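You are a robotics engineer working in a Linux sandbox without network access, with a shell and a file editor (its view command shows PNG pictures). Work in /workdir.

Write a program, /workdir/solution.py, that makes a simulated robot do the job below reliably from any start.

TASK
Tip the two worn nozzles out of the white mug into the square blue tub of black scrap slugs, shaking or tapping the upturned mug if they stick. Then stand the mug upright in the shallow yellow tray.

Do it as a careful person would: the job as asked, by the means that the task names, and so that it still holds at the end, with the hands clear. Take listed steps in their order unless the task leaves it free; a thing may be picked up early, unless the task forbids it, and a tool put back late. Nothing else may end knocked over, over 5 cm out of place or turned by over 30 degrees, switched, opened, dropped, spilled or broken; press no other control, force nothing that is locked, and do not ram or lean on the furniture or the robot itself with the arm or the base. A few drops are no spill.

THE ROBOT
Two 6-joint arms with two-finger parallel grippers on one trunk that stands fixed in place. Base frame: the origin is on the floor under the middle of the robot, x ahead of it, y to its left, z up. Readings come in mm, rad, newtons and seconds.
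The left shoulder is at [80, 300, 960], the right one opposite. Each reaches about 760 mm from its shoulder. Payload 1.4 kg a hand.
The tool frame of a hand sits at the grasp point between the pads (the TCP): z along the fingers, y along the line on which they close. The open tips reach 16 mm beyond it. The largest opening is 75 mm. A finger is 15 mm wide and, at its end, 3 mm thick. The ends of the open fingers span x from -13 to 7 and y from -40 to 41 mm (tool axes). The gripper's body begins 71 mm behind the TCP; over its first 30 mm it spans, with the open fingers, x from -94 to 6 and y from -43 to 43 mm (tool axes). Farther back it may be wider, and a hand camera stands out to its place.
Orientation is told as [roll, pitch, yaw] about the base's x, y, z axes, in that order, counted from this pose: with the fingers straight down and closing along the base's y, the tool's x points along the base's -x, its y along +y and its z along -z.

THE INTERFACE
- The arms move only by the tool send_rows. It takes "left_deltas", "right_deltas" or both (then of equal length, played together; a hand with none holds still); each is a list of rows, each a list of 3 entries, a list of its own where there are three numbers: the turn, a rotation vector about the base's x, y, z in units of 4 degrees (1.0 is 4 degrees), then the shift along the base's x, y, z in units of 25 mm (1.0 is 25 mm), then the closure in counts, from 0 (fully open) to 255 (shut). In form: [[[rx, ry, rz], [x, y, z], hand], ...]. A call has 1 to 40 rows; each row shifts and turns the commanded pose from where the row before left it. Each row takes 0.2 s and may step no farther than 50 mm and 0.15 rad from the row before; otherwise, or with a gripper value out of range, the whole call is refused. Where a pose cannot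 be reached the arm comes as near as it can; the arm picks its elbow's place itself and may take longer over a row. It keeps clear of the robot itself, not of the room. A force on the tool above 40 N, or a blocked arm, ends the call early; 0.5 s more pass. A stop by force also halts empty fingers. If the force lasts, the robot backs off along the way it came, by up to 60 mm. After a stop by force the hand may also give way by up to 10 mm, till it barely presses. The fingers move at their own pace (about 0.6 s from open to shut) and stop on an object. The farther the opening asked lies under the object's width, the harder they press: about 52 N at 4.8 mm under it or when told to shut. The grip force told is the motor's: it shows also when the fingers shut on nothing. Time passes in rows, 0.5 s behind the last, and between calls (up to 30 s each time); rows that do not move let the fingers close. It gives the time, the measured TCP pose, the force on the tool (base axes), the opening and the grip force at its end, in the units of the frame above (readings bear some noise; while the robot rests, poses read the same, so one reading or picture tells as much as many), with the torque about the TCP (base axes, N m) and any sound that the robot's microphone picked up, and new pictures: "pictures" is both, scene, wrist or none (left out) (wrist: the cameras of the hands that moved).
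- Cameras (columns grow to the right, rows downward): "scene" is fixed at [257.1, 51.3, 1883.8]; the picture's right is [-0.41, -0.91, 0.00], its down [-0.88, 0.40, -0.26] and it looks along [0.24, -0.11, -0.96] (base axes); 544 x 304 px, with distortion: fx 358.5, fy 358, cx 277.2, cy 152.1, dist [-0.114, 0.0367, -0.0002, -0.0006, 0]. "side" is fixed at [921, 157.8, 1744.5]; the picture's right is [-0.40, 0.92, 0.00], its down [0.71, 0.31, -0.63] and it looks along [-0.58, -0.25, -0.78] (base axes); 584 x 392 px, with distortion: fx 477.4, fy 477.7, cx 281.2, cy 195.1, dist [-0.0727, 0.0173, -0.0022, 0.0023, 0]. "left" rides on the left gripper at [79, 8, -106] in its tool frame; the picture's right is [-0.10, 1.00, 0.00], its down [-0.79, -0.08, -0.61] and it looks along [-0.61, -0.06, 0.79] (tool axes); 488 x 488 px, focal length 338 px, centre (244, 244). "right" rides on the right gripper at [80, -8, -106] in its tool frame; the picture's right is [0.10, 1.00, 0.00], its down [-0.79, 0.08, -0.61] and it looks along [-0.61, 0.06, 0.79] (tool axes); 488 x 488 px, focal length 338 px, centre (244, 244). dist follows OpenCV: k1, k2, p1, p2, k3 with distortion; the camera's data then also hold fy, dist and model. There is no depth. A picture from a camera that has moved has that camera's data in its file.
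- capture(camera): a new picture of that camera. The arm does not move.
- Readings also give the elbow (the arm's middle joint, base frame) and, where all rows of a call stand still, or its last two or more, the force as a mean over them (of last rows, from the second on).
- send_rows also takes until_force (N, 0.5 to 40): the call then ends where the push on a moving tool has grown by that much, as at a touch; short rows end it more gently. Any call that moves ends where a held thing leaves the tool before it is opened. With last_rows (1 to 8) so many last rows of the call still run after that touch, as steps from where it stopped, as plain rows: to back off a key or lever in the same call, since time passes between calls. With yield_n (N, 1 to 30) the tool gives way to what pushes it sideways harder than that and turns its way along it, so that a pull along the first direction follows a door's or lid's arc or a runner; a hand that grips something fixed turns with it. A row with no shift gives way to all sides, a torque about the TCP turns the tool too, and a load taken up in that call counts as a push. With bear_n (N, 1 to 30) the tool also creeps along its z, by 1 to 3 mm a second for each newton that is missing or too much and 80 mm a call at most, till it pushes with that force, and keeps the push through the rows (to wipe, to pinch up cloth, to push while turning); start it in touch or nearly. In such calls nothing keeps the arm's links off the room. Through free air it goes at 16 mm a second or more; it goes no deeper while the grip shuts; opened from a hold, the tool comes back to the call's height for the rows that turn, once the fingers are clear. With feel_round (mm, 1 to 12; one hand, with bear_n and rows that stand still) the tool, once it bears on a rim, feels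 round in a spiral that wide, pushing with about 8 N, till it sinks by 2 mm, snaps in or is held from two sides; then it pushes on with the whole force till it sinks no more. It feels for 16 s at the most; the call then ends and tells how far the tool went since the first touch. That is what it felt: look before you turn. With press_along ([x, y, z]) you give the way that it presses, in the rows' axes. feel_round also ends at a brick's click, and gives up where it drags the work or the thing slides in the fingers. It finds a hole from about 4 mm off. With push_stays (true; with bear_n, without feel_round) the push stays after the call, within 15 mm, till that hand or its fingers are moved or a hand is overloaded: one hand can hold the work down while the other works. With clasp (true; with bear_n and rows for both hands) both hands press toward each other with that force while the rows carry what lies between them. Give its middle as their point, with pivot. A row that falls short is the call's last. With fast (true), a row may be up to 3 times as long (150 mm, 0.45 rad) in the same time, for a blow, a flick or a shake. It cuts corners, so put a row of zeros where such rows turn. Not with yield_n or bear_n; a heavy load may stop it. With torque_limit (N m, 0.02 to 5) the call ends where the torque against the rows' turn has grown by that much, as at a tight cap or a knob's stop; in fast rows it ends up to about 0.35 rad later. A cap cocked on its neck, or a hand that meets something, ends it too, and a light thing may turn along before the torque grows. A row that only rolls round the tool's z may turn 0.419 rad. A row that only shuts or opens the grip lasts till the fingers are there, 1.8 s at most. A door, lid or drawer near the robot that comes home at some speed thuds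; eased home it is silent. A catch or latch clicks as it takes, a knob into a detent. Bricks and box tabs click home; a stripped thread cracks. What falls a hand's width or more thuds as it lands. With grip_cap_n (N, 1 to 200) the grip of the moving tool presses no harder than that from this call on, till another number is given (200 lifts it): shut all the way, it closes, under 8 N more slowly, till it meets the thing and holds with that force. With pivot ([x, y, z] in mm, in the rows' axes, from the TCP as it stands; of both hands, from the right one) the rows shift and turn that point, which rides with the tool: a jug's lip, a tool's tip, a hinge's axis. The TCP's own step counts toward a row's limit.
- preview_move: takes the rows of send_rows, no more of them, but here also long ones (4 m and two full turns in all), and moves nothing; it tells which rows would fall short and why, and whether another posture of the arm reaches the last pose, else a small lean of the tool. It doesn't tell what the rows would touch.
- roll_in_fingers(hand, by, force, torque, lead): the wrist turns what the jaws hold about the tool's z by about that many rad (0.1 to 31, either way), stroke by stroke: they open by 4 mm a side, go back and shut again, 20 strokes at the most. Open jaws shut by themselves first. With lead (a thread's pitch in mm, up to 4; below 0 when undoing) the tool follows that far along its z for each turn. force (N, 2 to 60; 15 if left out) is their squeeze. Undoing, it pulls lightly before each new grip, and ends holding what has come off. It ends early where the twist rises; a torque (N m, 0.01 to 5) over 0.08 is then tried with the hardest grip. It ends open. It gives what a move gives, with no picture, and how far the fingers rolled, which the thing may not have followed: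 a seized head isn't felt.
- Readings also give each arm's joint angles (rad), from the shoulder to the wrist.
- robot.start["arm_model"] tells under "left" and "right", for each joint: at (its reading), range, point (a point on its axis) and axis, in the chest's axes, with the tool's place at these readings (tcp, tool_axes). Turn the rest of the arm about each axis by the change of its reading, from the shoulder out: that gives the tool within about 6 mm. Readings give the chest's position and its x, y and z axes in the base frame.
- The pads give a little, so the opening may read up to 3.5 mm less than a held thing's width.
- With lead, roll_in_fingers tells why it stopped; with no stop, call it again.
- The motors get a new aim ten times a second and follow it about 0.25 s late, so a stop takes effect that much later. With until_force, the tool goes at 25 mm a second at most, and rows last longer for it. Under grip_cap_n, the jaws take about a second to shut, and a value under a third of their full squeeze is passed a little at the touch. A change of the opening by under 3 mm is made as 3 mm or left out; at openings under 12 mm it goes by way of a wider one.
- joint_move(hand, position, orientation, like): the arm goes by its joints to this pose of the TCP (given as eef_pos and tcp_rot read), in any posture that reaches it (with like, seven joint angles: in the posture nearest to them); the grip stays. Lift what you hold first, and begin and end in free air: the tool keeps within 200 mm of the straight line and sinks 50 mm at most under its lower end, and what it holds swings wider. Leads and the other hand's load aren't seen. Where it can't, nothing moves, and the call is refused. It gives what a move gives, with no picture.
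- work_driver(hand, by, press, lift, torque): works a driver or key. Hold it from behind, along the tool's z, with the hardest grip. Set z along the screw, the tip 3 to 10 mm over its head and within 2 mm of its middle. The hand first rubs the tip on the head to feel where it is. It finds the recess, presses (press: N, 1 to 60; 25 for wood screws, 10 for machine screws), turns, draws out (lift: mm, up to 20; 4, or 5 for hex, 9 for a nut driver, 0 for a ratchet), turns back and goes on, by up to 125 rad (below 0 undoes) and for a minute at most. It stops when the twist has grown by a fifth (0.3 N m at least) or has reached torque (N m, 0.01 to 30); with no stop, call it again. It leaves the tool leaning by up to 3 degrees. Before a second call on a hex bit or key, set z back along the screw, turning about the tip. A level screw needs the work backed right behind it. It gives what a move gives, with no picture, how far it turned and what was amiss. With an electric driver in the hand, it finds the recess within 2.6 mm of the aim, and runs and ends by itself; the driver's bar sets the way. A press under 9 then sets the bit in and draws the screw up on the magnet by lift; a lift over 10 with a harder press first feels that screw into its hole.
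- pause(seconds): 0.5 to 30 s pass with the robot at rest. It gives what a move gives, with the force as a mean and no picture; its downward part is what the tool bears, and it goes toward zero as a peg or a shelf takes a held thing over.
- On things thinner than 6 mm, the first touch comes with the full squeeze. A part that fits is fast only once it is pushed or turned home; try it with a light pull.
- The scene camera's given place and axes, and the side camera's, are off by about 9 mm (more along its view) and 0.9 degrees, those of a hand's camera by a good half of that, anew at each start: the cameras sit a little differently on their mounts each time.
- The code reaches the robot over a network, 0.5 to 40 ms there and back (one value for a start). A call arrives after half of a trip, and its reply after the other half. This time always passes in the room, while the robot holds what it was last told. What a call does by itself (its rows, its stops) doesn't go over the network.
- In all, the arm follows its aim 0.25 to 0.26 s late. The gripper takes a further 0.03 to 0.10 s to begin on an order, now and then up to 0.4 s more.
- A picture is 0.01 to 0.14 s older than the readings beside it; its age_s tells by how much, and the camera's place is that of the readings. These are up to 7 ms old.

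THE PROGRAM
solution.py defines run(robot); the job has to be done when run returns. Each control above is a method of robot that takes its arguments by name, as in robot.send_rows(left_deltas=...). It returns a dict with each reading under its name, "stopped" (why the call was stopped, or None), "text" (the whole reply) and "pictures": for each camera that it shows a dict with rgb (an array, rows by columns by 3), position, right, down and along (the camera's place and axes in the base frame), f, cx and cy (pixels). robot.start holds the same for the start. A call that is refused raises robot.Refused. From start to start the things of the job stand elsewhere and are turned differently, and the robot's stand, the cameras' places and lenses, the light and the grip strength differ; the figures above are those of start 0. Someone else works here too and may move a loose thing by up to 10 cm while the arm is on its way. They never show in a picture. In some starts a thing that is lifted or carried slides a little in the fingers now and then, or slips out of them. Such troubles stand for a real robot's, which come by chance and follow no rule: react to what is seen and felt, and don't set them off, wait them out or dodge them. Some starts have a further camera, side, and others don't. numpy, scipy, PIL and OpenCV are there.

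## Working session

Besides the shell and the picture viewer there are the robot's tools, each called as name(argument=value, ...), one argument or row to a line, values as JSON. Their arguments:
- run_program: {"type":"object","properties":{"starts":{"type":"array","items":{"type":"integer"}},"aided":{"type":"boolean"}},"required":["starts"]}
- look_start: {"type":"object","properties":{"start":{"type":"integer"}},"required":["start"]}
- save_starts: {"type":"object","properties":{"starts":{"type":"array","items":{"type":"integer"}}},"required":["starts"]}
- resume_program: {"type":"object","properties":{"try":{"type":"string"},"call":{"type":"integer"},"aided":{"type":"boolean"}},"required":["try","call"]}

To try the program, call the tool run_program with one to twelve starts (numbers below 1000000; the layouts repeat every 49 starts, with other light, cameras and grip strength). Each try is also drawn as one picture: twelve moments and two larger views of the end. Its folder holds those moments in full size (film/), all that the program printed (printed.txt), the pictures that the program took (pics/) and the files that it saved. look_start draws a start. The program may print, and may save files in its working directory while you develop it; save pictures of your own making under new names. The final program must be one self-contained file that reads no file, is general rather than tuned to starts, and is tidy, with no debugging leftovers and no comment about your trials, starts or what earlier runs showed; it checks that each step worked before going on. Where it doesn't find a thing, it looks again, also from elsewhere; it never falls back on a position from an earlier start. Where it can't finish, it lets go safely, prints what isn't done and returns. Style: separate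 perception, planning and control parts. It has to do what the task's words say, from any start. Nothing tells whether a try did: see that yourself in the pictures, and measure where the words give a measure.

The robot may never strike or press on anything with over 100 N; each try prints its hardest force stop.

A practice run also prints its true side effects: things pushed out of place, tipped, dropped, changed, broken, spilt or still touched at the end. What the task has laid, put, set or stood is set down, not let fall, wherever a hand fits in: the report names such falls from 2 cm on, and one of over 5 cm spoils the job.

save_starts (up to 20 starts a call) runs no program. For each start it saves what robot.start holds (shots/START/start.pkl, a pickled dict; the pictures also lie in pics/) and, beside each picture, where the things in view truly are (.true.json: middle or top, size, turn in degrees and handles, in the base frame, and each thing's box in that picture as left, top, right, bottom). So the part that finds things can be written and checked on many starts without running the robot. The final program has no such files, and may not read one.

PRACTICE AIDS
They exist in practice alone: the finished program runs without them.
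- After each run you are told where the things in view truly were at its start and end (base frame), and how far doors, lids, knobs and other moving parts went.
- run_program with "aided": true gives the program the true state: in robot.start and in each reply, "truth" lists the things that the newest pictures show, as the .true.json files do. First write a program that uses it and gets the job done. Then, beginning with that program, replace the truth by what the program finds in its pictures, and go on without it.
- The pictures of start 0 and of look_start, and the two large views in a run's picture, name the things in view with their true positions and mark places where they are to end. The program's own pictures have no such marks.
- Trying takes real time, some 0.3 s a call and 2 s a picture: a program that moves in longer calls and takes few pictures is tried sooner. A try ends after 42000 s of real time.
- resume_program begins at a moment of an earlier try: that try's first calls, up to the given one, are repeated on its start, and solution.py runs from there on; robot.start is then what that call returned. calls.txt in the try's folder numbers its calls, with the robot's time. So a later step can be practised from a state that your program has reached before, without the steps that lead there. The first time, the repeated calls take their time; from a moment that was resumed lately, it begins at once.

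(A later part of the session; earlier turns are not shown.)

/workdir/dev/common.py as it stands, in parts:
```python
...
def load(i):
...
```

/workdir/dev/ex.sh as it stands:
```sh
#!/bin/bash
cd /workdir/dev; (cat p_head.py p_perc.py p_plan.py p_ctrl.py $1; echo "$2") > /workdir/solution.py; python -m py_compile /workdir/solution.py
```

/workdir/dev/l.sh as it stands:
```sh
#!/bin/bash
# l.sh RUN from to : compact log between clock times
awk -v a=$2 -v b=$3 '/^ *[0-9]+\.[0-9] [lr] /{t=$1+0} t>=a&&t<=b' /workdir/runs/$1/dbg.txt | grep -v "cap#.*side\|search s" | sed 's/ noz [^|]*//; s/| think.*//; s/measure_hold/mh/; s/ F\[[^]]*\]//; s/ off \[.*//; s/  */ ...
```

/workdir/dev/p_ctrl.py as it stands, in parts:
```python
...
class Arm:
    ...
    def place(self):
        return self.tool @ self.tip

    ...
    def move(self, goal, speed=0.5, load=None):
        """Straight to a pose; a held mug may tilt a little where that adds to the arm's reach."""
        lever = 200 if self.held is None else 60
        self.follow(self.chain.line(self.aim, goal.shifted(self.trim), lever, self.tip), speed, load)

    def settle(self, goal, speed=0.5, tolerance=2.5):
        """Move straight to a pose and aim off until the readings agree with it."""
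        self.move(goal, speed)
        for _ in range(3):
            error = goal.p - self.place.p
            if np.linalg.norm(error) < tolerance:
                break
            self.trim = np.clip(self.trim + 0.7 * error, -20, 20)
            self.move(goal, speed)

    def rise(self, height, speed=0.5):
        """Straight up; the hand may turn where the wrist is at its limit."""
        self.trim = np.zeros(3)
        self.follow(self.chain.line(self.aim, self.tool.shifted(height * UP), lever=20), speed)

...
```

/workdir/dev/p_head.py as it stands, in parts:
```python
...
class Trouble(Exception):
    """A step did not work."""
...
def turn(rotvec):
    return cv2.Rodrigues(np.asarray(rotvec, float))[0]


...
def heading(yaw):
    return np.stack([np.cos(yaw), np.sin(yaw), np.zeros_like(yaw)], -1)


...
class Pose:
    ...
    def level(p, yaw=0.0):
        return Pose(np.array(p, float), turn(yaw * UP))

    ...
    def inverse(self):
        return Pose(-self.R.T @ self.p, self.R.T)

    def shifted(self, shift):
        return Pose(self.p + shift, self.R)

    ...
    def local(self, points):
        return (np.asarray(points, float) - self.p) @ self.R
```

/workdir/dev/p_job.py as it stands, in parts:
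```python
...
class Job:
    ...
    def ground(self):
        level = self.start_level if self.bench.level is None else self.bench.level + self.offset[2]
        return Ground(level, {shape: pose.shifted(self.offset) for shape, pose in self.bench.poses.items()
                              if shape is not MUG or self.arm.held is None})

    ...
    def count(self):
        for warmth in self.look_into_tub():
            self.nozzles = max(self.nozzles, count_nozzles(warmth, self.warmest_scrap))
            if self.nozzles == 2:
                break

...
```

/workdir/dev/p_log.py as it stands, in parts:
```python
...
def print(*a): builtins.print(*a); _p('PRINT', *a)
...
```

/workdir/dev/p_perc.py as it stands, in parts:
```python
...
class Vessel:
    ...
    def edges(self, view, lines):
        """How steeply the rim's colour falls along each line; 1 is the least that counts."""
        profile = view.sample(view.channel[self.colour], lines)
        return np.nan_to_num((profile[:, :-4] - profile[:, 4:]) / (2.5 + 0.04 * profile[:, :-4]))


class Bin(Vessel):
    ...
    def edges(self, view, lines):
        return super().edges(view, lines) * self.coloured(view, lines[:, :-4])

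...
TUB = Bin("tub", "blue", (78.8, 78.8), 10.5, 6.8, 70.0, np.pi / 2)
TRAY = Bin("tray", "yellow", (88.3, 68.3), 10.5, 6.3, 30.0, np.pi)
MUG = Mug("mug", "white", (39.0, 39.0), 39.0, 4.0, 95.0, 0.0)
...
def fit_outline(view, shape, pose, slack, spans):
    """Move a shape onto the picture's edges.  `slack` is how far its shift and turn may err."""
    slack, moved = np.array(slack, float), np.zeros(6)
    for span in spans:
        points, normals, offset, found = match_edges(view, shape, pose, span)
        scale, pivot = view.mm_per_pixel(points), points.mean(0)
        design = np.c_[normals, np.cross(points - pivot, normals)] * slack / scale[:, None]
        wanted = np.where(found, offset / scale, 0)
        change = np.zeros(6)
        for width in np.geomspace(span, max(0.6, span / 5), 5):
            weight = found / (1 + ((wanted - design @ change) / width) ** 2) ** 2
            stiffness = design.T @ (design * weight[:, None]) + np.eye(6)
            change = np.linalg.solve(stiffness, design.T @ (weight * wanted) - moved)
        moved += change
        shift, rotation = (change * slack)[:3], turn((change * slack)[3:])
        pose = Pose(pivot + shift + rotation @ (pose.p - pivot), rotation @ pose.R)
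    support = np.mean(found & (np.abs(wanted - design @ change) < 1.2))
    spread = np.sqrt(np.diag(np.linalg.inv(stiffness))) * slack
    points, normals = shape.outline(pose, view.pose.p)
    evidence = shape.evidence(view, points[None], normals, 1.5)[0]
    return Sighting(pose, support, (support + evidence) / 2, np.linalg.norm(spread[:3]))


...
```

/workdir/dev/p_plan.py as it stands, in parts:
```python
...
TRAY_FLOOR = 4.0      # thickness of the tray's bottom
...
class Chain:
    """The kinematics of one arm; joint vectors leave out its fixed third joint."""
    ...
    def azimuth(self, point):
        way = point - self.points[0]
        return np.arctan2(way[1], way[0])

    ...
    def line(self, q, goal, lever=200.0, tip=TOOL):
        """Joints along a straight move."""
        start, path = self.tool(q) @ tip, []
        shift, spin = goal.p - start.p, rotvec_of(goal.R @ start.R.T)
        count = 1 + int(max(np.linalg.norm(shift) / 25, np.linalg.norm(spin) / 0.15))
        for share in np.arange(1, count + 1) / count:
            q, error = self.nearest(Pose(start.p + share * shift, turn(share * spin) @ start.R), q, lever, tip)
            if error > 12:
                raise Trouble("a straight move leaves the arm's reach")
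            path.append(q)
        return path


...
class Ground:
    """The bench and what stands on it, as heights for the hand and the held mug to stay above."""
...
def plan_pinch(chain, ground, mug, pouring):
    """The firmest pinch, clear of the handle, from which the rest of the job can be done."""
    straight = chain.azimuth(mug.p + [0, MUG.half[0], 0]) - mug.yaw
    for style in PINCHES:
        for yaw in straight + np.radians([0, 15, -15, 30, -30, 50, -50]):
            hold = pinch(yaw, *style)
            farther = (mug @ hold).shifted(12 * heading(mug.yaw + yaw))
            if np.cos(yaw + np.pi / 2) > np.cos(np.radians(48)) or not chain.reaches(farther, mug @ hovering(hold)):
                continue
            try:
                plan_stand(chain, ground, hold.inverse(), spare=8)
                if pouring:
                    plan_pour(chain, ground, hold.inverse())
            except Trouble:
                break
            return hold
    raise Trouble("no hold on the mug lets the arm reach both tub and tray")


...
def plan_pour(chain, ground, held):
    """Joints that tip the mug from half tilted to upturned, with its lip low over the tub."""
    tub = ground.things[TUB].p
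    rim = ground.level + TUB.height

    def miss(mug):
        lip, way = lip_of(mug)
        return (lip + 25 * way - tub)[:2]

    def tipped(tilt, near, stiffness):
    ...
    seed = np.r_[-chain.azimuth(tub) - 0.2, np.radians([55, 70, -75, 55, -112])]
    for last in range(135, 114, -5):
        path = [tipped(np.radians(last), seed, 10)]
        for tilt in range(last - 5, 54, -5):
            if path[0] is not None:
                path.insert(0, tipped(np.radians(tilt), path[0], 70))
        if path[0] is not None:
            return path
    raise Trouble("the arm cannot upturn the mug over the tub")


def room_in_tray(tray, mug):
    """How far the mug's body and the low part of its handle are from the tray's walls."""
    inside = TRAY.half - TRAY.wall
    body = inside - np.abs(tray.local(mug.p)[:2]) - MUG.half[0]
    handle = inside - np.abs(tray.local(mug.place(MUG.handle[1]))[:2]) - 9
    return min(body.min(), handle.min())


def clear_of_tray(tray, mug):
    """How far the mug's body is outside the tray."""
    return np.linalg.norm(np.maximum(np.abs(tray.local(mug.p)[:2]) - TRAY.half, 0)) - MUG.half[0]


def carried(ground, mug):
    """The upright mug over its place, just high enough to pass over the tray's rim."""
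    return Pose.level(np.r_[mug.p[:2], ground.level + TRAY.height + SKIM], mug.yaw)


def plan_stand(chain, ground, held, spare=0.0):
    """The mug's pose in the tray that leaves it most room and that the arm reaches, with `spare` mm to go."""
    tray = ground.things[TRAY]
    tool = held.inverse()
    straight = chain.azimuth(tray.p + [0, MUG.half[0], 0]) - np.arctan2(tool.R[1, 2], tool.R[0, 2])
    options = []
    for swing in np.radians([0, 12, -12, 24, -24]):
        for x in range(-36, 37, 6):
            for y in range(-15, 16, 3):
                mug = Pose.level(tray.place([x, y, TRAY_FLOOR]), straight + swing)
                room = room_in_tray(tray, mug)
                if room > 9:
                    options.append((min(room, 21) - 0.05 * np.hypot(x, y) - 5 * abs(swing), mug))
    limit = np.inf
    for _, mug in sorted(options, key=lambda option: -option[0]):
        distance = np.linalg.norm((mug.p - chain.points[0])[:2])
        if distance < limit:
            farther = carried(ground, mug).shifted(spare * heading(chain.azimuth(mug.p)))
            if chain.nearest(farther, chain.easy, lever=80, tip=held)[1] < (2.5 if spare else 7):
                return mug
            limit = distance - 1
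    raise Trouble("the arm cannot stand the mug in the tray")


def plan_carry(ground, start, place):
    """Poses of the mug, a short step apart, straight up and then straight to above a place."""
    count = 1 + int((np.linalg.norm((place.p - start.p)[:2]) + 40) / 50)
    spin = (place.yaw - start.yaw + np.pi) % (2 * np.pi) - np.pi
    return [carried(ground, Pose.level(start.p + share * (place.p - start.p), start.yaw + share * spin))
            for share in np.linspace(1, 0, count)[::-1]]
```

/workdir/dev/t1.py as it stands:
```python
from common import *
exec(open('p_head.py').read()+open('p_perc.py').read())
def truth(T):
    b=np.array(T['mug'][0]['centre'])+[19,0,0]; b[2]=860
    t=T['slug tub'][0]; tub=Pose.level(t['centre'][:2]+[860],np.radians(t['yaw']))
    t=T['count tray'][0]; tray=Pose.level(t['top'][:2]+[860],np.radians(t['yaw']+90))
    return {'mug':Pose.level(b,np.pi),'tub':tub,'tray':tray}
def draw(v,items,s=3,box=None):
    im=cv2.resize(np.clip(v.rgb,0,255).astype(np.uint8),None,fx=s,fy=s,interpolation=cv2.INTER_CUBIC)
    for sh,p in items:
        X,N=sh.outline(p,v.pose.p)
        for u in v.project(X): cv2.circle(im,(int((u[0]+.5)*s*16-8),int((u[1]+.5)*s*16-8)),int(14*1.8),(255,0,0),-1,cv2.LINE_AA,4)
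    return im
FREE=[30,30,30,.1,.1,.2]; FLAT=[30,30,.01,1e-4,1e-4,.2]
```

View /workdir/runs/022_start38/film.png

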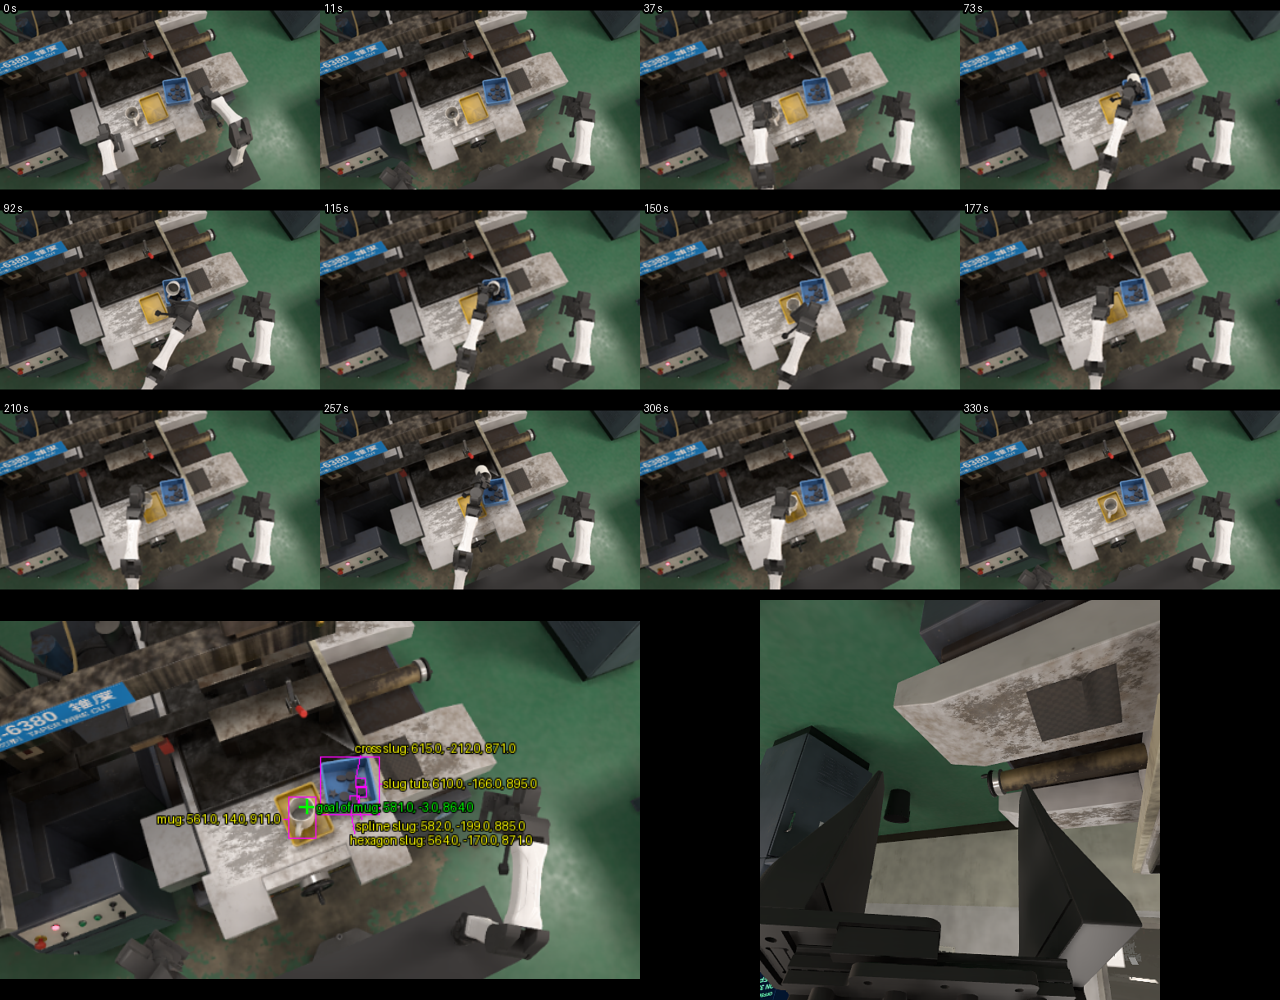

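```bash
cd /workdir/dev && ./l.sh 022_start38 150 340 | grep -v "track left\|>track_mug" | cut -c1-130
```

```text
154.7 l pick_up n12 at[563,35,1023] e[0,1,-6][1,1,-0] g45.5 
156.3 l pick_up n5 at[587,23,1006] e[-3,-0,4][-0,-0,-0] g45.5 
157.6 l pick_up n4 at[588,23,1005] e[-2,-1,3][-0,-0,-0] g45.5 
158.9 l pick_up n4 at[590,24,1005] e[0,-0,3][-0,-0,-0] g45.5 
160.3 l pick_up n4 at[591,23,1003] e[1,-1,1][-0,-0,-0] g45.5 
162.5 l pick_up n8 at[594,23,928] e[3,0,-11][0,1,-0] g45.5 
163.8 l pick_up n4 at[592,23,930] e[1,0,-10][0,1,-0] g45.5 
165.2 l pick_up n4 at[589,24,934] e[-2,1,-5][0,1,-0] g45.5 
166.5 l pick_up n4 at[591,22,943] e[0,-0,4][0,1,-0] g45.5 
168.2 l pick_up n4 at[591,23,946] e[0,0,6][0,1,-0] g8.8 
 cap#39 left pick_up>mh mug [574,-8,864] y161 t1
 find_held depth 14 moved [0,-1,-8] rot [-0,-0,-0] sup0.67 mer0.59 at [574,-8,865] t0
170.3 l pick_up n7 at[592,22,949] e[1,-1,10][-0,0,-0] g8.8 
 plan_stand [574,-5,864] room 21
173.2 l pour>carry n8 at[599,19,1017] e[3,-4,26][-1,-2,-0] g0.0 stopped in row 8 (left hand): the held thing left the tool; the co
PRINT Starting afresh: the left arm did not finish a move: stopped in row 8 (left hand): the held thing left the tool; the command
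174.5 l let_go>release n4 at[600,19,1014] e[1,-1,-3][0,0,-0] g45.8 
176.1 l let_go>release n5 at[601,18,1031] e[1,-1,-3][0,0,-0] g45.8 
177.5 r let_go>park n4 at[301,-449,1055] e[1,1,-4][1,1,-0] g75.0 
182.4 l let_go>park n22 at[301,451,1064] e[1,1,4][0,-1,0] g45.8 
187.1 l locate_mug n20 at[468,26,1066] e[2,2,6][-1,-1,0] g45.8 
 cap#40 left locate_mug mug [617,13,864] y152 t0
 search left mug [605,17,866] y0 t0.8 sup0.99 mer0.99 d1.3
 cap#41 scene locate_mug mug [617,13,864] y152 t0
 search left tray [566,-6,859] y-1 t0.7 sup0.73 mer0.73 d1.4
 plan_pinch pitch 40 mug [607,17,867] y155 t0
192.2 l pick_up n12 at[606,56,1024] e[2,-1,-5][0,0,-0] g45.8 
194.0 l pick_up n6 at[632,47,1005] e[-2,-1,4][-0,-0,-0] g45.8 
195.3 l pick_up n4 at[634,47,1005] e[-0,-1,3][-1,-1,0] g45.8 
196.7 l pick_up n4 at[635,48,1005] e[1,0,4][-1,-1,0] g45.8 
198.0 l pick_up n4 at[634,48,994] e[0,0,-7][-0,-0,0] g45.8 
200.2 l pick_up n8 at[636,47,936] e[2,-1,-10][-1,-0,0] g45.8 
201.5 l pick_up n4 at[636,47,937] e[2,-1,-9][-1,-0,0] g45.8 
202.9 l pick_up n4 at[633,49,939] e[-1,1,-7][-0,1,0] g45.8 
204.2 l pick_up n4 at[633,49,944] e[-2,1,-2][-0,1,0] g45.8 
205.9 l pick_up n4 at[632,48,945] e[-2,0,-1][-0,1,-0] g10.1 
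 cap#45 left pick_up>mh mug [615,15,864] y149 t2
 find_held depth 26 moved [12,-2,5] rot [0,-21,-1] sup0.43 mer0.46 at [638,6,880] t20
208.2 l pick_up n8 at[634,48,952] e[-1,0,6][-0,0,-0] g9.9 
 plan_stand [571,-1,864] room 22
209.8 l pour>carry n6 at[642,43,1017] e[8,-5,26][-2,-5,0] g0.0 stopped in row 4 (left hand): the held thing left the tool; the com
PRINT Starting afresh: the left arm did not finish a move: stopped in row 4 (left hand): the held thing left the tool; the command
211.5 l let_go>release n4 at[642,43,1018] e[0,0,1][-0,0,-0] g45.3 
213.3 l let_go>release n6 at[642,44,1040] e[-0,1,2][-0,-0,0] g45.3 
214.6 r let_go>park n4 at[301,-449,1055] e[1,1,-5][1,1,0] g75.0 
219.5 l let_go>park n22 at[303,452,1060] e[3,2,-0][0,0,-0] g45.3 
224.3 l locate_mug n21 at[495,34,1058] e[1,1,1][-1,-0,0] g45.3 
 cap#46 left locate_mug mug [624,18,864] y147 t0
 search left mug [614,22,866] y-0 t0.8 sup0.99 mer0.99 d1.2
 cap#47 scene locate_mug mug [624,18,864] y147 t0
 search left tray [576,-2,858] y180 t0.2 sup0.75 mer0.76 d1.3
 plan_pinch pitch 40 mug [616,24,867] y150 t0
229.9 l pick_up n14 at[613,63,1020] e[1,-1,-9][1,1,-0] g45.3 
231.7 l pick_up n6 at[640,53,1005] e[-1,-1,4][-0,-0,-0] g45.3 
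233.0 l pick_up n4 at[640,54,1005] e[-1,0,4][-0,-0,-0] g45.3 
234.3 l pick_up n4 at[640,54,1004] e[-0,-0,2][-0,-0,-0] g45.3 
236.6 l pick_up n8 at[644,52,935] e[3,-1,-10][0,0,-0] g45.3 
237.9 l pick_up n4 at[642,53,937] e[1,0,-9][0,1,-0] g45.3 
239.2 l pick_up n4 at[640,54,939] e[-1,1,-7][0,1,-0] g45.3 
240.6 l pick_up n4 at[640,54,947] e[-1,0,1][0,1,-0] g45.3 
242.1 l pick_up n4 at[639,54,947] e[-3,1,2][0,1,-0] g9.5 
 cap#51 left pick_up>mh mug [623,21,864] y148 t1
 find_held depth 13 moved [2,-1,-2] rot [0,-3,-1] sup0.64 mer0.52 at [625,22,866] t2
244.4 l pick_up n8 at[640,53,950] e[-1,-0,5][0,1,-0] g9.5 
 plan_stand [577,4,864] room 21
246.6 l pour>carry n8 at[639,53,1015] e[-1,-0,22][-1,-1,-0] g9.2 
248.1 l pour>carry n5 at[639,53,990] e[-2,1,-3][-0,0,-0] g7.0 
 cap#52 left pour>carry>mh mug [629,17,904] y153 t6
 find_held depth 11 moved [3,0,-7] rot [0,-8,-1] sup0.73 mer0.67 at [634,15,908] t7
250.0 l pour>carry n6 at[594,37,985] e[2,1,-8][-0,0,0] g7.0 
251.3 l pour>carry n4 at[592,37,991] e[0,1,-2][-0,0,-0] g7.0 
 cap#53 left pour>carry>mh mug [577,6,906] y150 t1
 find_held depth 11 moved [4,1,-7] rot [0,-8,-1] sup0.69 mer0.66 at [577,4,908] t0
 cap#54 scene pour>moved mug [577,6,906] y150 t1
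 plan_pour [33,63,36,-7,85,-32] [36,66,62,-66,58,-113]
256.6 l pour n19 at[692,-97,1064] e[1,4,13][-1,-1,1] g7.0 
 cap#56 left pour>mh mug [704,-130,964] y110 t54
 find_held depth 12 moved [3,1,-5] rot [-2,-8,-3] sup0.73 mer0.55 at [743,-133,999] t56
 cap#57 scene pour>moved mug [704,-130,964] y110 t54
 plan_pour [33,63,36,-7,85,-32] [36,66,62,-66,58,-113]
265.3 l pour n37 at[584,-152,1093] e[-2,4,10][-1,-1,0] g6.6 
269.6 l pour n19 at[584,-153,1097] e[-2,2,15][-2,-2,0] g6.6 
275.5 l pour n27 at[688,-103,1056] e[-3,-2,4][-0,-1,-0] g6.6 
 cap#59 left pour>mh mug [698,-141,956] y106 t56
 find_held depth 13 moved [8,1,-10] rot [1,1,5] sup0.60 mer0.49 at [739,-128,986] t53
 plan_stand [577,4,864] room 20
280.2 l pour>over_tray n19 at[593,36,985] e[1,-1,-8][0,1,-0] g6.6 
 cap#60 left pour>over_tray>mh mug [579,1,898] y150 t2
 find_held depth 11 moved [3,0,-7] rot [1,-11,-1] sup0.76 mer0.74 at [581,1,901] t3
 cap#61 scene count>look_into_tub>moved mug [579,1,898] y150 t2
285.3 r count>look_into_tub n20 at[561,-178,1036] e[-1,-1,-1][0,-1,-0] g75.0 
 cap#63 right count>look_into_tub mug [579,1,898] y150 t2
289.9 r count>look_into_tub>park n20 at[302,-449,1055] e[3,1,-5][1,1,0] g75.0 
 search right tub [606,-162,853] y79 t1.5 sup0.91 mer0.92 d0.6
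 count_nozzles 1 thr -0.07 area 449
 cap#64 scene count>look_into_tub>moved mug [579,1,898] y150 t2
297.1 r count>look_into_tub n30 at[492,-138,1122] e[-1,-1,-2][0,-0,-1] g75.0 
 cap#66 right count>look_into_tub mug [579,1,898] y150 t2
303.7 r count>look_into_tub>park n30 at[300,-450,1056] e[0,0,-4][0,1,0] g75.0 
 search right tub [605,-176,845] y79 t3.0 sup1.00 mer0.98 d1.2
 count_nozzles 2 thr -0.07 area 332
 plan_stand [577,4,864] room 20
305.6 l stand>carry n5 at[591,36,1002] e[0,-1,8][-1,-1,-0] g6.6 
307.0 l stand>carry n4 at[592,36,996] e[1,-0,3][-1,-1,0] g6.6 
 cap#67 left stand>carry>mh mug [577,2,912] y150 t1
 find_held depth 11 moved [3,0,-7] rot [0,-11,-1] sup0.76 mer0.74 at [579,2,912] t2
 cap#68 scene stand>moved mug [577,2,912] y150 t1
309.6 l stand>lower n8 at[591,36,950] e[-1,0,-12][-0,1,-0] g6.6 
311.2 l stand>lower n5 at[594,35,972] e[1,-1,10][-1,-1,-0] g6.6 
312.7 l stand>lower n5 at[591,36,950] e[-1,0,-12][0,1,-0] g6.6 
314.2 l stand>lower n5 at[594,35,970] e[1,-1,8][-1,-1,-0] g6.6 
 cap#70 left stand>lower>mh mug [579,2,884] y150 t0
 find_held depth 11 moved [3,0,-7] rot [0,-11,-1] sup0.76 mer0.72 at [580,2,886] t1
317.1 l stand>lower n11 at[592,38,948] e[0,2,3][0,0,-0] g6.6 
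318.7 l stand>release n4 at[592,38,949] e[0,2,3][0,0,-0] g45.5 
321.2 l stand>release n10 at[594,37,1025] e[2,-0,-6][0,0,-0] g45.5 
324.0 l locate_mug n11 at[470,38,1060] e[3,1,-2][-0,0,0] g45.5 
 cap#71 left locate_mug mug [577,5,864] y150 t0
 search left mug [570,9,866] y0 t0.4 sup0.99 mer0.99 d1.2
 cap#72 scene locate_mug mug [577,5,864] y150 t0
 search left tray [576,0,860] y1 t1.4 sup0.70 mer0.69 d1.6
330.2 l park n20 at[300,452,1059] e[0,2,-3][0,1,-0] g45.5 
PRINT Done: both nozzles are in the tub and the mug stands in the tray.
```

```bash
cd /workdir/dev && ./l.sh 022_start33 22 140 | grep -v "track left\|>track_mug" | cut -c1-130; cat ../runs/022_start33/printed.txt ../runs/022_start38/printed.txt
```

```text
 22.1 r look_into_tub>park n21 at[301,-449,1070] e[1,1,1][0,0,0] g75.0 
 search right tub [543,-261,865] y1 t3.7 sup0.98 mer0.98 d0.7
 26.8 l locate_mug n19 at[429,28,1061] e[1,3,1][-1,-0,0] g75.0 
 cap#5 left locate_mug mug [521,35,860] y180 t0
 search left mug [517,30,866] y-0 t0.8 sup0.99 mer0.99 d1.3
 cap#6 scene locate_mug mug [521,35,860] y180 t0
 search left tray [515,-104,866] y-1 t1.5 sup0.75 mer0.75 d2.5
 plan_pinch pitch 45 mug [517,33,866] y180 t0
 31.8 l pick_up n9 at[517,71,1023] e[1,-2,-4][1,0,-0] g45.9 
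 33.4 l pick_up n5 at[538,66,1002] e[-4,-0,2][0,0,0] g45.9 
 34.7 l pick_up n4 at[540,66,1000] e[-2,-0,0][0,0,0] g45.9 
 36.9 l pick_up n8 at[546,65,946] e[3,-0,7][-1,-0,0] g45.9 
 38.2 l pick_up n4 at[543,65,938] e[1,-0,-0][-0,-0,0] g45.9 
 39.8 l pick_up n4 at[544,65,939] e[1,-1,0][-1,-0,-0] g9.6 
 cap#10 left pick_up>mh mug [525,36,860] y-177 t2
 find_held depth 20 moved [4,-1,-2] rot [-0,-1,0] sup0.68 mer0.63 at [528,34,863] t2
 41.9 l pick_up n7 at[544,64,940] e[1,-2,2][-1,-1,-0] g9.3 
 plan_stand [527,-99,866] room 23
 43.6 l pour>carry n6 at[548,63,987] e[1,1,-0][-1,-1,0] g9.3 
 cap#11 left pour>carry>mh mug [528,35,908] y-177 t1
 find_held depth 20 moved [4,-0,-2] rot [-1,-2,1] sup0.66 mer0.65 at [532,33,912] t2
 45.6 l pour>carry n6 at[551,19,988] e[3,2,2][-1,-1,0] g9.3 
 cap#12 left pour>carry>mh mug [531,-5,910] y180 t1
 find_held depth 20 moved [4,-1,-2] rot [-1,-2,1] sup0.64 mer0.63 at [533,-10,914] t1
 47.5 l pour>carry n6 at[552,-26,989] e[2,1,2][-1,-1,0] g9.3 
 cap#13 left pour>carry>mh mug [530,-49,910] y176 t1
 find_held depth 20 moved [4,-1,-2] rot [-1,-2,1] sup0.64 mer0.64 at [531,-54,914] t1
 49.7 l pour>carry n7 at[558,-75,1008] e[7,-2,21][-3,-4,0] g0.0 stopped in row 7 (left hand): the held thing left the tool; the co
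PRINT Starting afresh: the left arm did not finish a move: stopped in row 7 (left hand): the held thing left the tool; the command
 51.0 l let_go>release n4 at[558,-74,1004] e[-0,1,-4][0,0,0] g45.3 
 52.8 l let_go>release n6 at[558,-74,1024] e[0,0,-10][0,1,-0] g45.3 
 54.1 r let_go>park n4 at[301,-448,1063] e[1,2,1][1,1,0] g75.0 
 59.5 l let_go>park n24 at[302,451,1061] e[2,1,-2][-0,-0,-0] g45.3 
 64.6 l locate_mug n23 at[436,-52,1048] e[-2,2,-0][-1,0,1] g45.3 
 cap#14 left locate_mug mug [566,-76,864] y-171 t0
 search left mug [559,-74,870] y0 t0.4 sup0.98 mer0.98 d1.3
 cap#15 scene locate_mug mug [566,-76,864] y-171 t0
 search left tray [519,-99,863] y-0 t1.1 sup0.77 mer0.76 d1.5
 plan_pinch pitch 40 mug [561,-75,871] y-170 t0
 69.8 l pick_up n13 at[562,-36,1020] e[-2,-1,-13][1,1,-0] g45.3 
 71.4 l pick_up n5 at[588,-49,1009] e[-2,-2,3][-0,-0,-0] g45.3 
 72.8 l pick_up n4 at[588,-47,1005] e[-1,0,-1][-0,0,0] g45.3 
 75.0 l pick_up n8 at[591,-48,941] e[1,-0,-9][-0,1,0] g45.3 
 76.3 l pick_up n4 at[590,-48,941] e[0,-0,-9][0,1,0] g45.3 
 77.6 l pick_up n4 at[588,-47,944] e[-2,1,-6][0,1,0] g45.3 
 79.0 l pick_up n4 at[590,-47,956] e[0,1,6][0,1,0] g45.3 
 80.5 l pick_up n4 at[589,-49,957] e[-1,-1,7][0,1,-0] g7.1 
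 cap#19 left pick_up>mh mug [569,-78,864] y-164 t1
 find_held depth 9 moved [2,0,-8] rot [-1,1,1] sup0.53 mer0.54 at [569,-76,870] t2
 82.8 l pick_up n8 at[590,-48,960] e[0,-0,10][0,1,-0] g7.1 
 plan_stand [529,-93,868] room 22
 84.8 l pour>carry n7 at[592,-48,1018] e[3,-1,15][-0,-0,-0] g7.1 
 86.1 l pour>carry n4 at[590,-46,1000] e[-1,1,-2][0,0,-0] g7.1 
 cap#20 left pour>carry>mh mug [569,-76,906] y-164 t1
 find_held depth 3 moved [-4,-0,-12] rot [0,10,0] sup0.56 mer0.56 at [556,-66,910] t11
 88.0 l pour>carry n6 at[553,-66,997] e[-1,2,-6][0,1,0] g7.1 
 89.3 l pour>carry n4 at[554,-68,1012] e[0,1,9][-0,-0,-0] g7.1 
 90.7 l pour>carry n4 at[554,-68,1004] e[0,1,1][-0,-0,-0] g7.1 
 cap#21 left pour>carry>mh mug [535,-94,910] y-167 t0
 find_held depth 7 moved [1,-0,-10] rot [-1,5,1] sup0.56 mer0.53 at [530,-91,916] t5
 cap#22 scene pour>moved mug [535,-94,910] y-167 t0
 plan_pour [45,61,35,-3,76,-45] [44,72,49,-59,49,-113]
 96.0 l pour n20 at[580,-228,1092] e[1,4,11][-1,-0,1] g7.1 
 cap#24 left pour>mh mug [597,-254,970] y148 t54
 find_held depth 1 moved [-6,-1,-11] rot [-1,11,-1] sup0.46 mer0.44 at [629,-245,1007] t50
 cap#25 scene pour>moved mug [597,-254,970] y148 t54
 plan_pour [45,61,35,-3,76,-45] [44,72,49,-59,49,-113]
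104.1 l pour n34 at[506,-247,1093] e[-3,1,9][-1,-0,1] g6.5 ['heard: thud']
109.4 l pour n24 at[578,-235,1070] e[-1,-4,-12][0,-0,-0] g5.9 
 cap#27 left pour>mh mug [596,-272,948] y146 t59
 find_held depth 3 moved [1,-0,-16] rot [4,-9,5] sup0.63 mer0.59 at [628,-283,1000] t60
 plan_stand [529,-93,868] room 22
114.2 l pour>over_tray n20 at[553,-71,996] e[-1,-3,-7][1,0,-1] g5.9 
 cap#28 left pour>over_tray>mh mug [537,-103,898] y-166 t7
 find_held depth 4 moved [-1,1,-12] rot [-1,-9,1] sup0.56 mer0.62 at [544,-108,906] t8
 cap#29 scene count>look_into_tub>moved mug [537,-103,898] y-166 t7
119.5 r count>look_into_tub n21 at[507,-293,1073] e[-2,-2,3][-0,-1,-0] g75.0 
 cap#31 right count>look_into_tub mug [537,-103,898] y-166 t7
124.4 r count>look_into_tub>park n21 at[301,-447,1064] e[1,3,0][1,1,0] g75.0 
 search right tub [542,-261,866] y1 t3.3 sup0.95 mer0.96 d0.7
 count_nozzles 2 thr -0.03 area 270
 plan_stand [529,-93,868] room 22
126.1 l stand>carry n4 at[553,-71,996] e[-1,-3,-7][1,0,-1] g5.9 
127.4 l stand>carry n4 at[553,-71,996] e[-1,-2,-7][1,0,-1] g5.9 
128.7 l stand>carry n4 at[555,-69,1002] e[1,-0,-1][0,0,-0] g5.9 
 cap#32 left stand>carry>mh mug [539,-101,904] y-165 t8
 find_held depth 4 moved [-1,1,-12] rot [-1,-9,1] sup0.58 mer0.63 at [547,-105,912] t8
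 cap#33 scene stand>moved mug [539,-101,904] y-165 t8
131.4 l stand>lower n8 at[550,-61,989] e[1,0,16][-1,-1,-0] g5.9 
132.9 l stand>lower n5 at[548,-61,965] e[-1,1,-8][0,0,-0] g5.9 
134.5 l stand>lower n5 at[550,-62,980] e[1,-0,7][-1,-1,-0] g5.9 
136.0 l stand>lower n5 at[547,-60,962] e[-2,2,-11][0,0,-0] g5.9 
 cap#35 left stand>lower>mh mug [526,-89,866] y-165 t1
 find_held depth 4 moved [-1,1,-12] rot [-1,-10,1] sup0.58 mer0.61 at [527,-90,871] t1
138.9 l stand>lower n11 at[548,-60,959] e[-1,2,2][-0,-1,-0] g5.9 
Starting afresh: the left arm did not finish a move: stopped in row 7 (left hand): the held thing left the tool; the commanded pose is now the measured one
Done: both nozzles are in the tub and the mug stands in the tray.
Starting afresh: the arm cannot stand the mug in the tray
While letting go: the arm cannot stand the mug in the tray
Starting afresh: a straight move leaves the arm's reach
Starting afresh: the left arm did not finish a move: stopped in row 8 (left hand): the held thing left the tool; the commanded pose is now the measured one
Starting afresh: the left arm did not finish a move: stopped in row 4 (left hand): the held thing left the tool; the commanded pose is now the measured one
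Done: both nozzles are in the tub and the mug stands in the tray.
```

```bash
cd /workdir/dev && cat t10.py common.py; head -c 1200 ../runs/022_start38/calls.txt; nproc
```

```text
exec(open('t1.py').read()+open('p_plan.py').read())
import time,sys
np.set_printoptions(linewidth=200,suppress=True)
for i in eval(sys.argv[1]):
    s,T=load(i); G=truth(T); ch=Chain(s,'left'); g=Ground(860.,{TUB:G['tub'],TRAY:G['tray']}); t0=time.time()
    try:
        hold=plan_pinch(ch,g,G['mug'],True); held=hold.inverse()
        P=plan_pour(ch,g,held); M=[ch.tool(q)@held for q in P]; m=plan_stand(ch,g,held)
        tl=np.degrees([x.tilt for x in M]); lz=[lip_of(x)[0][2]-930 for x in M]; ms=[np.linalg.norm((lip_of(x)[0]+25*lip_of(x)[1]-G['tub'].p)[:2]) for x in M]
        q=ch.nearest(carried(g,m),ch.easy,60,held)[0]; R=route(ch,g,q,P[0],held); R2=route(ch,g,P[0],q,held)
        print(i,f'p{np.degrees(-np.arcsin(hold.R[2,2])):.0f} room{room_in_tray(G["tray"],m):.0f} tilt{tl[-1]:.0f} lip',np.interp([95,120,140],tl,lz).round(),'miss',np.interp([55,85,95,110],tl,ms).round(),f'jump{np.degrees(np.abs(np.diff(P,axis=0)).max()):.0f} maxtilt{max(np.degrees((ch.tool(q)@held).tilt) for q in R):.0f} gap{min(g.gaps(ch,q,held).min() for q in R):.0f} {time.time()-t0:.1f}s')
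    except Trouble as e: print(i,e)
import pickle, json, numpy as np, glob, os, cv2
def load(i):
    s=pickle.load(open(f'/workdir/shots/{i}/start.pkl','rb'))
    T={}
    for f in glob.glob(f'/workdir/shots/{i}/pics/*.true.json'):
        for t in json.load(open(f))['things']:
            T.setdefault(t['name'],[])
            if not any(u.get('centre')==t.get('centre') and u.get('top')==t.get('top') for u in T[t['name']]):
                T[t['name']].append(t)
    return s,T
def mont(ims,cols):
    h=max(i.shape[0] for i in ims); w=max(i.shape[1] for i in ims)
    rows=(len(ims)+cols-1)//cols
    M=np.zeros((rows*h,cols*w,3),np.uint8)
    for k,i in enumerate(ims):
        M[(k//cols)*h:(k//cols)*h+i.shape[0],(k%cols)*w:(k%cols)*w+i.shape[1]]=i
    return M
def save(n,rgb): cv2.imwrite(f'/workdir/v/{n}.png',rgb[...,::-1])
1 2.8 s send_rows
2 5.1 s send_rows
3 7.7 s send_rows
4 10.2 s send_rows
5 10.2 s capture
6 10.3 s capture
7 11.4 s capture
8 11.5 s capture
9 16.3 s send_rows
10 16.3 s capture
11 20.9 s send_rows
12 24.8 s send_rows
13 24.9 s capture
14 25.5 s capture
15 25.5 s capture
16 29.2 s send_rows
17 29.2 s capture
18 31.0 s send_rows
19 32.3 s send_rows
20 33.7 s send_rows
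21 35.0 s send_rows
22 35.0 s capture
23 37.2 s send_rows
24 38.6 s send_rows
25 40.1 s send_rows
26 40.1 s capture
27 42.2 s send_rows
28 44.0 s send_rows
29 45.3 s send_rows
30 45.4 s capture
31 47.3 s send_rows
32 48.6 s send_rows
33 48.7 s capture
34 50.6 s send_rows
35 50.6 s capture
36 52.7 s send_rows
37 52.8 s capture
38 52.9 s capture
39 53.0 s capture
40 57.8 s send_rows
41 57.8 s capture
42 58.0 s capture
43 58.1 s capture
44 66.8 s send_rows
45 72.5 s send_rows
46 72.5 s capture
47 74.7 s send_rows
48 76.7 s send_rows
49 78.0 s send_rows
50 84.3 s send_rows
51 90.5 s send_rows
52 90.5 s capture
53 92.3 s capture
54 92.4 s capture
55 100.5 s send_rows
56 100.6 s capture
57 102.6 s capture
58 102.6 s capture
59 108.8 s send_rows
60 108.8 s capture
61 110.4 s send_rows
62 111.8 s send_rows
63 111.8 s capture
62
```

```bash
cd /workdir/dev && cat > t20.py <<'EOF'
exec(open('t1.py').read()+open('p_plan.py').read())
import sys
from multiprocessing import Pool
def one(i):
    s,T=load(i); G=truth(T); g=Ground(860.,{TUB:G['tub'],TRAY:G['tray']}); o=f"{i:2d} mug{G['mug'].p[:2].round()} tray{G['tray'].p[:2].round()} tub{G['tub'].p[:2].round()} "
    for side in('left','right'):
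        ch=Chain(s,side)
        try:
            h=plan_pinch(ch,g,G['mug'],side=='left'); o+=f" {side} P{np.degrees(-np.arcsin(h.R[2,2])):.0f}"
        except Trouble as e: o+=f' {side} --'
        o+=str([int(np.linalg.norm((G[k].p-ch.points[0])[:2])) for k in('mug','tray','tub')])
    return o
with Pool(20) as p: print('\n'.join(p.map(one,range(40))))
EOF
OMP_NUM_THREADS=1 python t20.py
```

```text
 0 mug[521. 170.] tray[531.  41.] tub[ 558. -151.]  left P60[479, 537, 671] right --[658, 581, 519]
 1 mug[521. 204.] tray[520.  69.] tub[ 466. -114.]  left P60[470, 514, 579] right --[682, 589, 446]
 2 mug[532. 160.] tray[556.  18.] tub[ 570. -185.]  left P55[492, 570, 703] right --[659, 589, 522]
 3 mug[521. 255.] tray[520. 120.] tub[ 490. -174.]  left P60[463, 493, 639] right --[721, 622, 448]
 4 mug[471. 344.] tray[470. 209.] tub[453. -59.]  left P60[413, 419, 532] right --[763, 653, 460]
 5 mug[571. 220.] tray[570.  85.] tub[ 528. -109.]  left P60[517, 553, 621] right --[729, 639, 505]
 6 mug[553. 160.] tray[552.  25.] tub[ 488. -179.]  left P55[512, 563, 642] right --[674, 589, 444]
 7 mug[518. 160.] tray[517.  25.] tub[ 492. -135.]  left P60[479, 533, 613] right --[649, 560, 462]
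 8 mug[571. 254.] tray[500.  91.] tub[ 495. -110.]  left P60[513, 487, 597] right --[753, 588, 474]
 9 mug[471. 207.] tray[470.  72.] tub[446. -99.]  left P60[421, 469, 555] right --[652, 553, 435]
10 mug[471. 340.] tray[470. 205.] tub[486.  24.]  left P60[412, 420, 507] right --[760, 650, 535]
11 mug[521. 211.] tray[500.  77.] tub[560. -83.]  left P60[469, 493, 629] right --[688, 579, 544]
12 mug[521. 269.] tray[520. 134.] tub[ 467. -128.]  left P60[462, 489, 590] right --[732, 632, 441]
13 mug[521. 277.] tray[543. 144.] tub[489. -44.]  left P60[461, 507, 550] right --[738, 656, 499]
14 mug[571. 250.] tray[551.  94.] tub[ 507. -114.]  left P60[513, 532, 609] right --[750, 629, 484]
15 mug[521. 257.] tray[464.  87.] tub[ 489. -168.]  left P60[463, 456, 634] right --[723, 559, 448]
16 mug[428. 160.] tray[427.  25.] tub[ 481. -171.]  left P60[393, 458, 631] right P45[589, 490, 440]
17 mug[521. 137.] tray[520.   2.] tub[ 553. -160.]  left P60[489, 548, 674] right P33[635, 550, 512]
18 mug[450. 210.] tray[487.  74.] tub[ 463. -114.]  left P60[400, 483, 577] right P33[642, 567, 443]
19 mug[521. 250.] tray[537.  74.] tub[ 494. -136.]  left P60[463, 527, 615] right --[717, 606, 463]
20 mug[521. 258.] tray[520. 123.] tub[513. -70.]  left P60[462, 492, 584] right --[723, 625, 508]
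21 mug[521. 220.] tray[542.  87.] tub[555. -77.]  left P60[467, 526, 622] right --[694, 618, 542]
22 mug[417. 160.] tray[416.  25.] tub[ 446. -181.]  left P60[383, 450, 616] right P45[582, 482, 404]
23 mug[460. 160.] tray[439.  32.] tub[ 547. -189.]  left P60[423, 464, 690] right P40[609, 503, 499]
24 mug[378. 110.] tray[377. -25.] tub[ 499. -222.]  left P60[370, 453, 682] right P60[518, 419, 445]
25 mug[521.  86.] tray[520. -49.] tub[ 530. -204.]  left P55[508, 577, 689] right P40[601, 524, 479]
26 mug[471. 160.] tray[470.  25.] tub[ 540. -154.]  left P60[434, 493, 660] right P40[616, 523, 501]
27 mug[471. 270.] tray[470. 135.] tub[456. -72.]  left P60[411, 441, 543] right --[702, 597, 456]
28 mug[568. 160.] tray[531.  28.] tub[ 540. -174.]  left P60[526, 543, 674] right --[685, 574, 496]
29 mug[521. 100.] tray[520. -35.] tub[ 530. -190.]  left P55[502, 569, 678] right P40[610, 531, 482]
30 mug[521.  77.] tray[520. -58.] tub[ 530. -213.]  left P50[512, 582, 695] right P40[595, 519, 478]
31 mug[521. 277.] tray[517. 156.] tub[494. -56.]  left P60[461, 479, 561] right --[738, 645, 497]
32 mug[521. 226.] tray[520.  91.] tub[ 534. -107.]  left P60[466, 505, 624] right --[699, 603, 511]
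33 mug[521.  35.] tray[ 520. -100.] tub[ 530. -255.]  left P45[531, 609, 727] right P50[569, 501, 471]
34 mug[453. 110.] tray[452. -25.] tub[ 507. -245.]  left P60[436, 509, 704] right P50[567, 478, 450]
35 mug[521. 240.] tray[520. 105.] tub[532. -87.]  left P60[464, 499, 610] right --[709, 612, 517]
36 mug[571. 278.] tray[496. 100.] tub[ 570. -107.]  left P60[511, 479, 652] right --[771, 591, 545]
37 mug[521. 283.] tray[520. 148.] tub[535. -95.]  left P60[461, 484, 617] right --[743, 642, 517]
38 mug[571. 125.] tray[570. -10.] tub[ 610. -182.]  left P50[540, 596, 731] right --[664, 586, 562]
39 mug[550. 110.] tray[528. -21.] tub[ 505. -233.]  left P55[525, 567, 694] right P33[638, 544, 450]
```

```bash
cd /workdir/dev && for f in p_perc p_plan p_ctrl p_job; do cp $f.py $f.bak; done && python - <<'EOF'
def sub(f, a, b):
    s=open(f).read(); assert s.count(a)==1,(f,a,s.count(a)); open(f,'w').write(s.replace(a,b))
# perception: the slack of the turn is about the shape's own axes
sub('p_perc.py','''"""Move a shape onto the picture's edges.  `slack` is how far its shift and turn may err."""''',
 '''"""Move a shape onto the picture's edges.  `slack` is how far its shift, and its turn about its axes, may err."""''')
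sub('p_perc.py',"np.c_[normals, np.cross(points - pivot, normals)] * slack","np.c_[normals, np.cross(points - pivot, normals) @ pose.R] * slack")
sub('p_perc.py',"turn((change * slack)[3:])","turn(pose.R @ (change * slack)[3:])")
# planning
sub('p_plan.py','''            q, error = self.nearest(Pose(start.p + share * shift, turn(share * spin) @ start.R), q, lever, tip)
            if error > 12:
''','''            wanted = Pose(start.p + share * shift, turn(share * spin) @ start.R)
            q = self.nearest(wanted, q, lever, tip)[0]
            if np.linalg.norm((self.tool(q) @ tip).p - wanted.p) > 12:
''')
sub('p_plan.py','''            try:
                plan_stand(chain, ground, hold.inverse(), spare=8)
                if pouring:
                    plan_pour(chain, ground, hold.inverse())
            except Trouble:
                break
            return hold
''','''            held = hold.inverse()
            if plan_stand(chain, ground, held, spare=18)[1] and (not pouring or plan_pour(chain, ground, held)):
                return hold
            break
''')
sub('p_plan.py','''    """Joints that tip the mug from half tilted to upturned, with its lip low over the tub."""''',
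 '''    """Joints that tip the mug from half tilted to upturned, with its lip low over the tub; None if there are none."""''')
sub('p_plan.py','''    raise Trouble("the arm cannot upturn the mug over the tub")
''','''    return None
''')
sub('p_plan.py','''def clear_of_tray(tray, mug):
    """How far the mug's body is outside the tray."""
    return np.linalg.norm(np.maximum(np.abs(tray.local(mug.p)[:2]) - TRAY.half, 0)) - MUG.half[0]
''','''def clear_of(shape, things, mug):
    """How far the mug's body is outside a bin."""
    return np.linalg.norm(np.maximum(np.abs(things[shape].local(mug.p)[:2]) - shape.half, 0)) - MUG.half[0]
''')
s=open('p_plan.py').read()
a=s.index('def plan_stand'); b=s.index('def plan_carry')
s=s[:a]+'''def plan_stand(chain, ground, held, spare=0.0):
    """The mug's pose in the tray, and whether the arm has it nearly upright there with `spare` mm to go.

    Of the places in reach it is the one that leaves the mug most room; with none in reach it is the nearest.
    """
    tray = ground.things[TRAY]
    tool = held.inverse()
    straight = chain.azimuth(tray.p + [0, MUG.half[0], 0]) - np.arctan2(tool.R[1, 2], tool.R[0, 2])
    options = []
    for swing in np.radians([0, 12, -12, 24, -24]):
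        for x in range(-36, 37, 6):
            for y in range(-15, 16, 3):
                mug = Pose.level(tray.place([x, y, TRAY_FLOOR]), straight + swing)
                room = room_in_tray(tray, mug)
                if room > 12:
                    options.append((min(room, 21) - 0.05 * np.hypot(x, y) - 5 * abs(swing), mug))
    nearest, limit = None, np.inf
    for _, mug in sorted(options, key=lambda option: -option[0]):
        distance = np.linalg.norm((mug.p - chain.points[0])[:2])
        if distance < limit:
            farther = carried(ground, mug).shifted(spare * heading(chain.azimuth(mug.p)))
            if chain.nearest(farther, chain.easy, lever=80, tip=held)[1] < 6:
                return mug, True
            nearest, limit = mug, distance - 1
    return nearest, False


'''+s[b:]
open('p_plan.py','w').write(s)
# control
s=open('p_ctrl.py').read()
a=s.index('    def settle'); b=s.index('    def rise')
s=s[:a]+'''    def settle(self, goal, speed=0.5, aside=2.5, under=12.0, over=12.0):
        """Move straight to a pose and aim off until the readings are no farther aside, under or over it than told."""
        self.move(goal, speed)
        for _ in range(3):
            off = self.place.p - goal.p
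            off *= [np.linalg.norm(off[:2]) > aside] * 2 + [not -under < off[2] < over]
            if not off.any():
                break
            self.trim = np.clip(self.trim - 0.6 * off, -20, 20)
            self.move(goal, speed)

'''+s[b:]
open('p_ctrl.py','w').write(s)
EOF
OMP_NUM_THREADS=1 python t20.py | awk '{for(i=1;i<=NF;i++) if($i=="left") printf "%s:%s ", $1, substr($(i+1),1,3)}'
```

```text
0:P60 1:P60 2:P55 3:P60 4:P60 5:P60 6:P55 7:P60 8:P60 9:P60 10:P60 11:P60 12:P60 13:P60 14:P60 15:P60 16:P60 17:P60 18:P60 19:P60 20:P60 21:P60 22:P60 23:P60 24:P60 25:P50 26:P60 27:P60 28:P60 29:P55 30:P50 31:P60 32:P60 33:P45 34:P60 35:P60 36:P60 37:P60 38:P50 39:P55 
```

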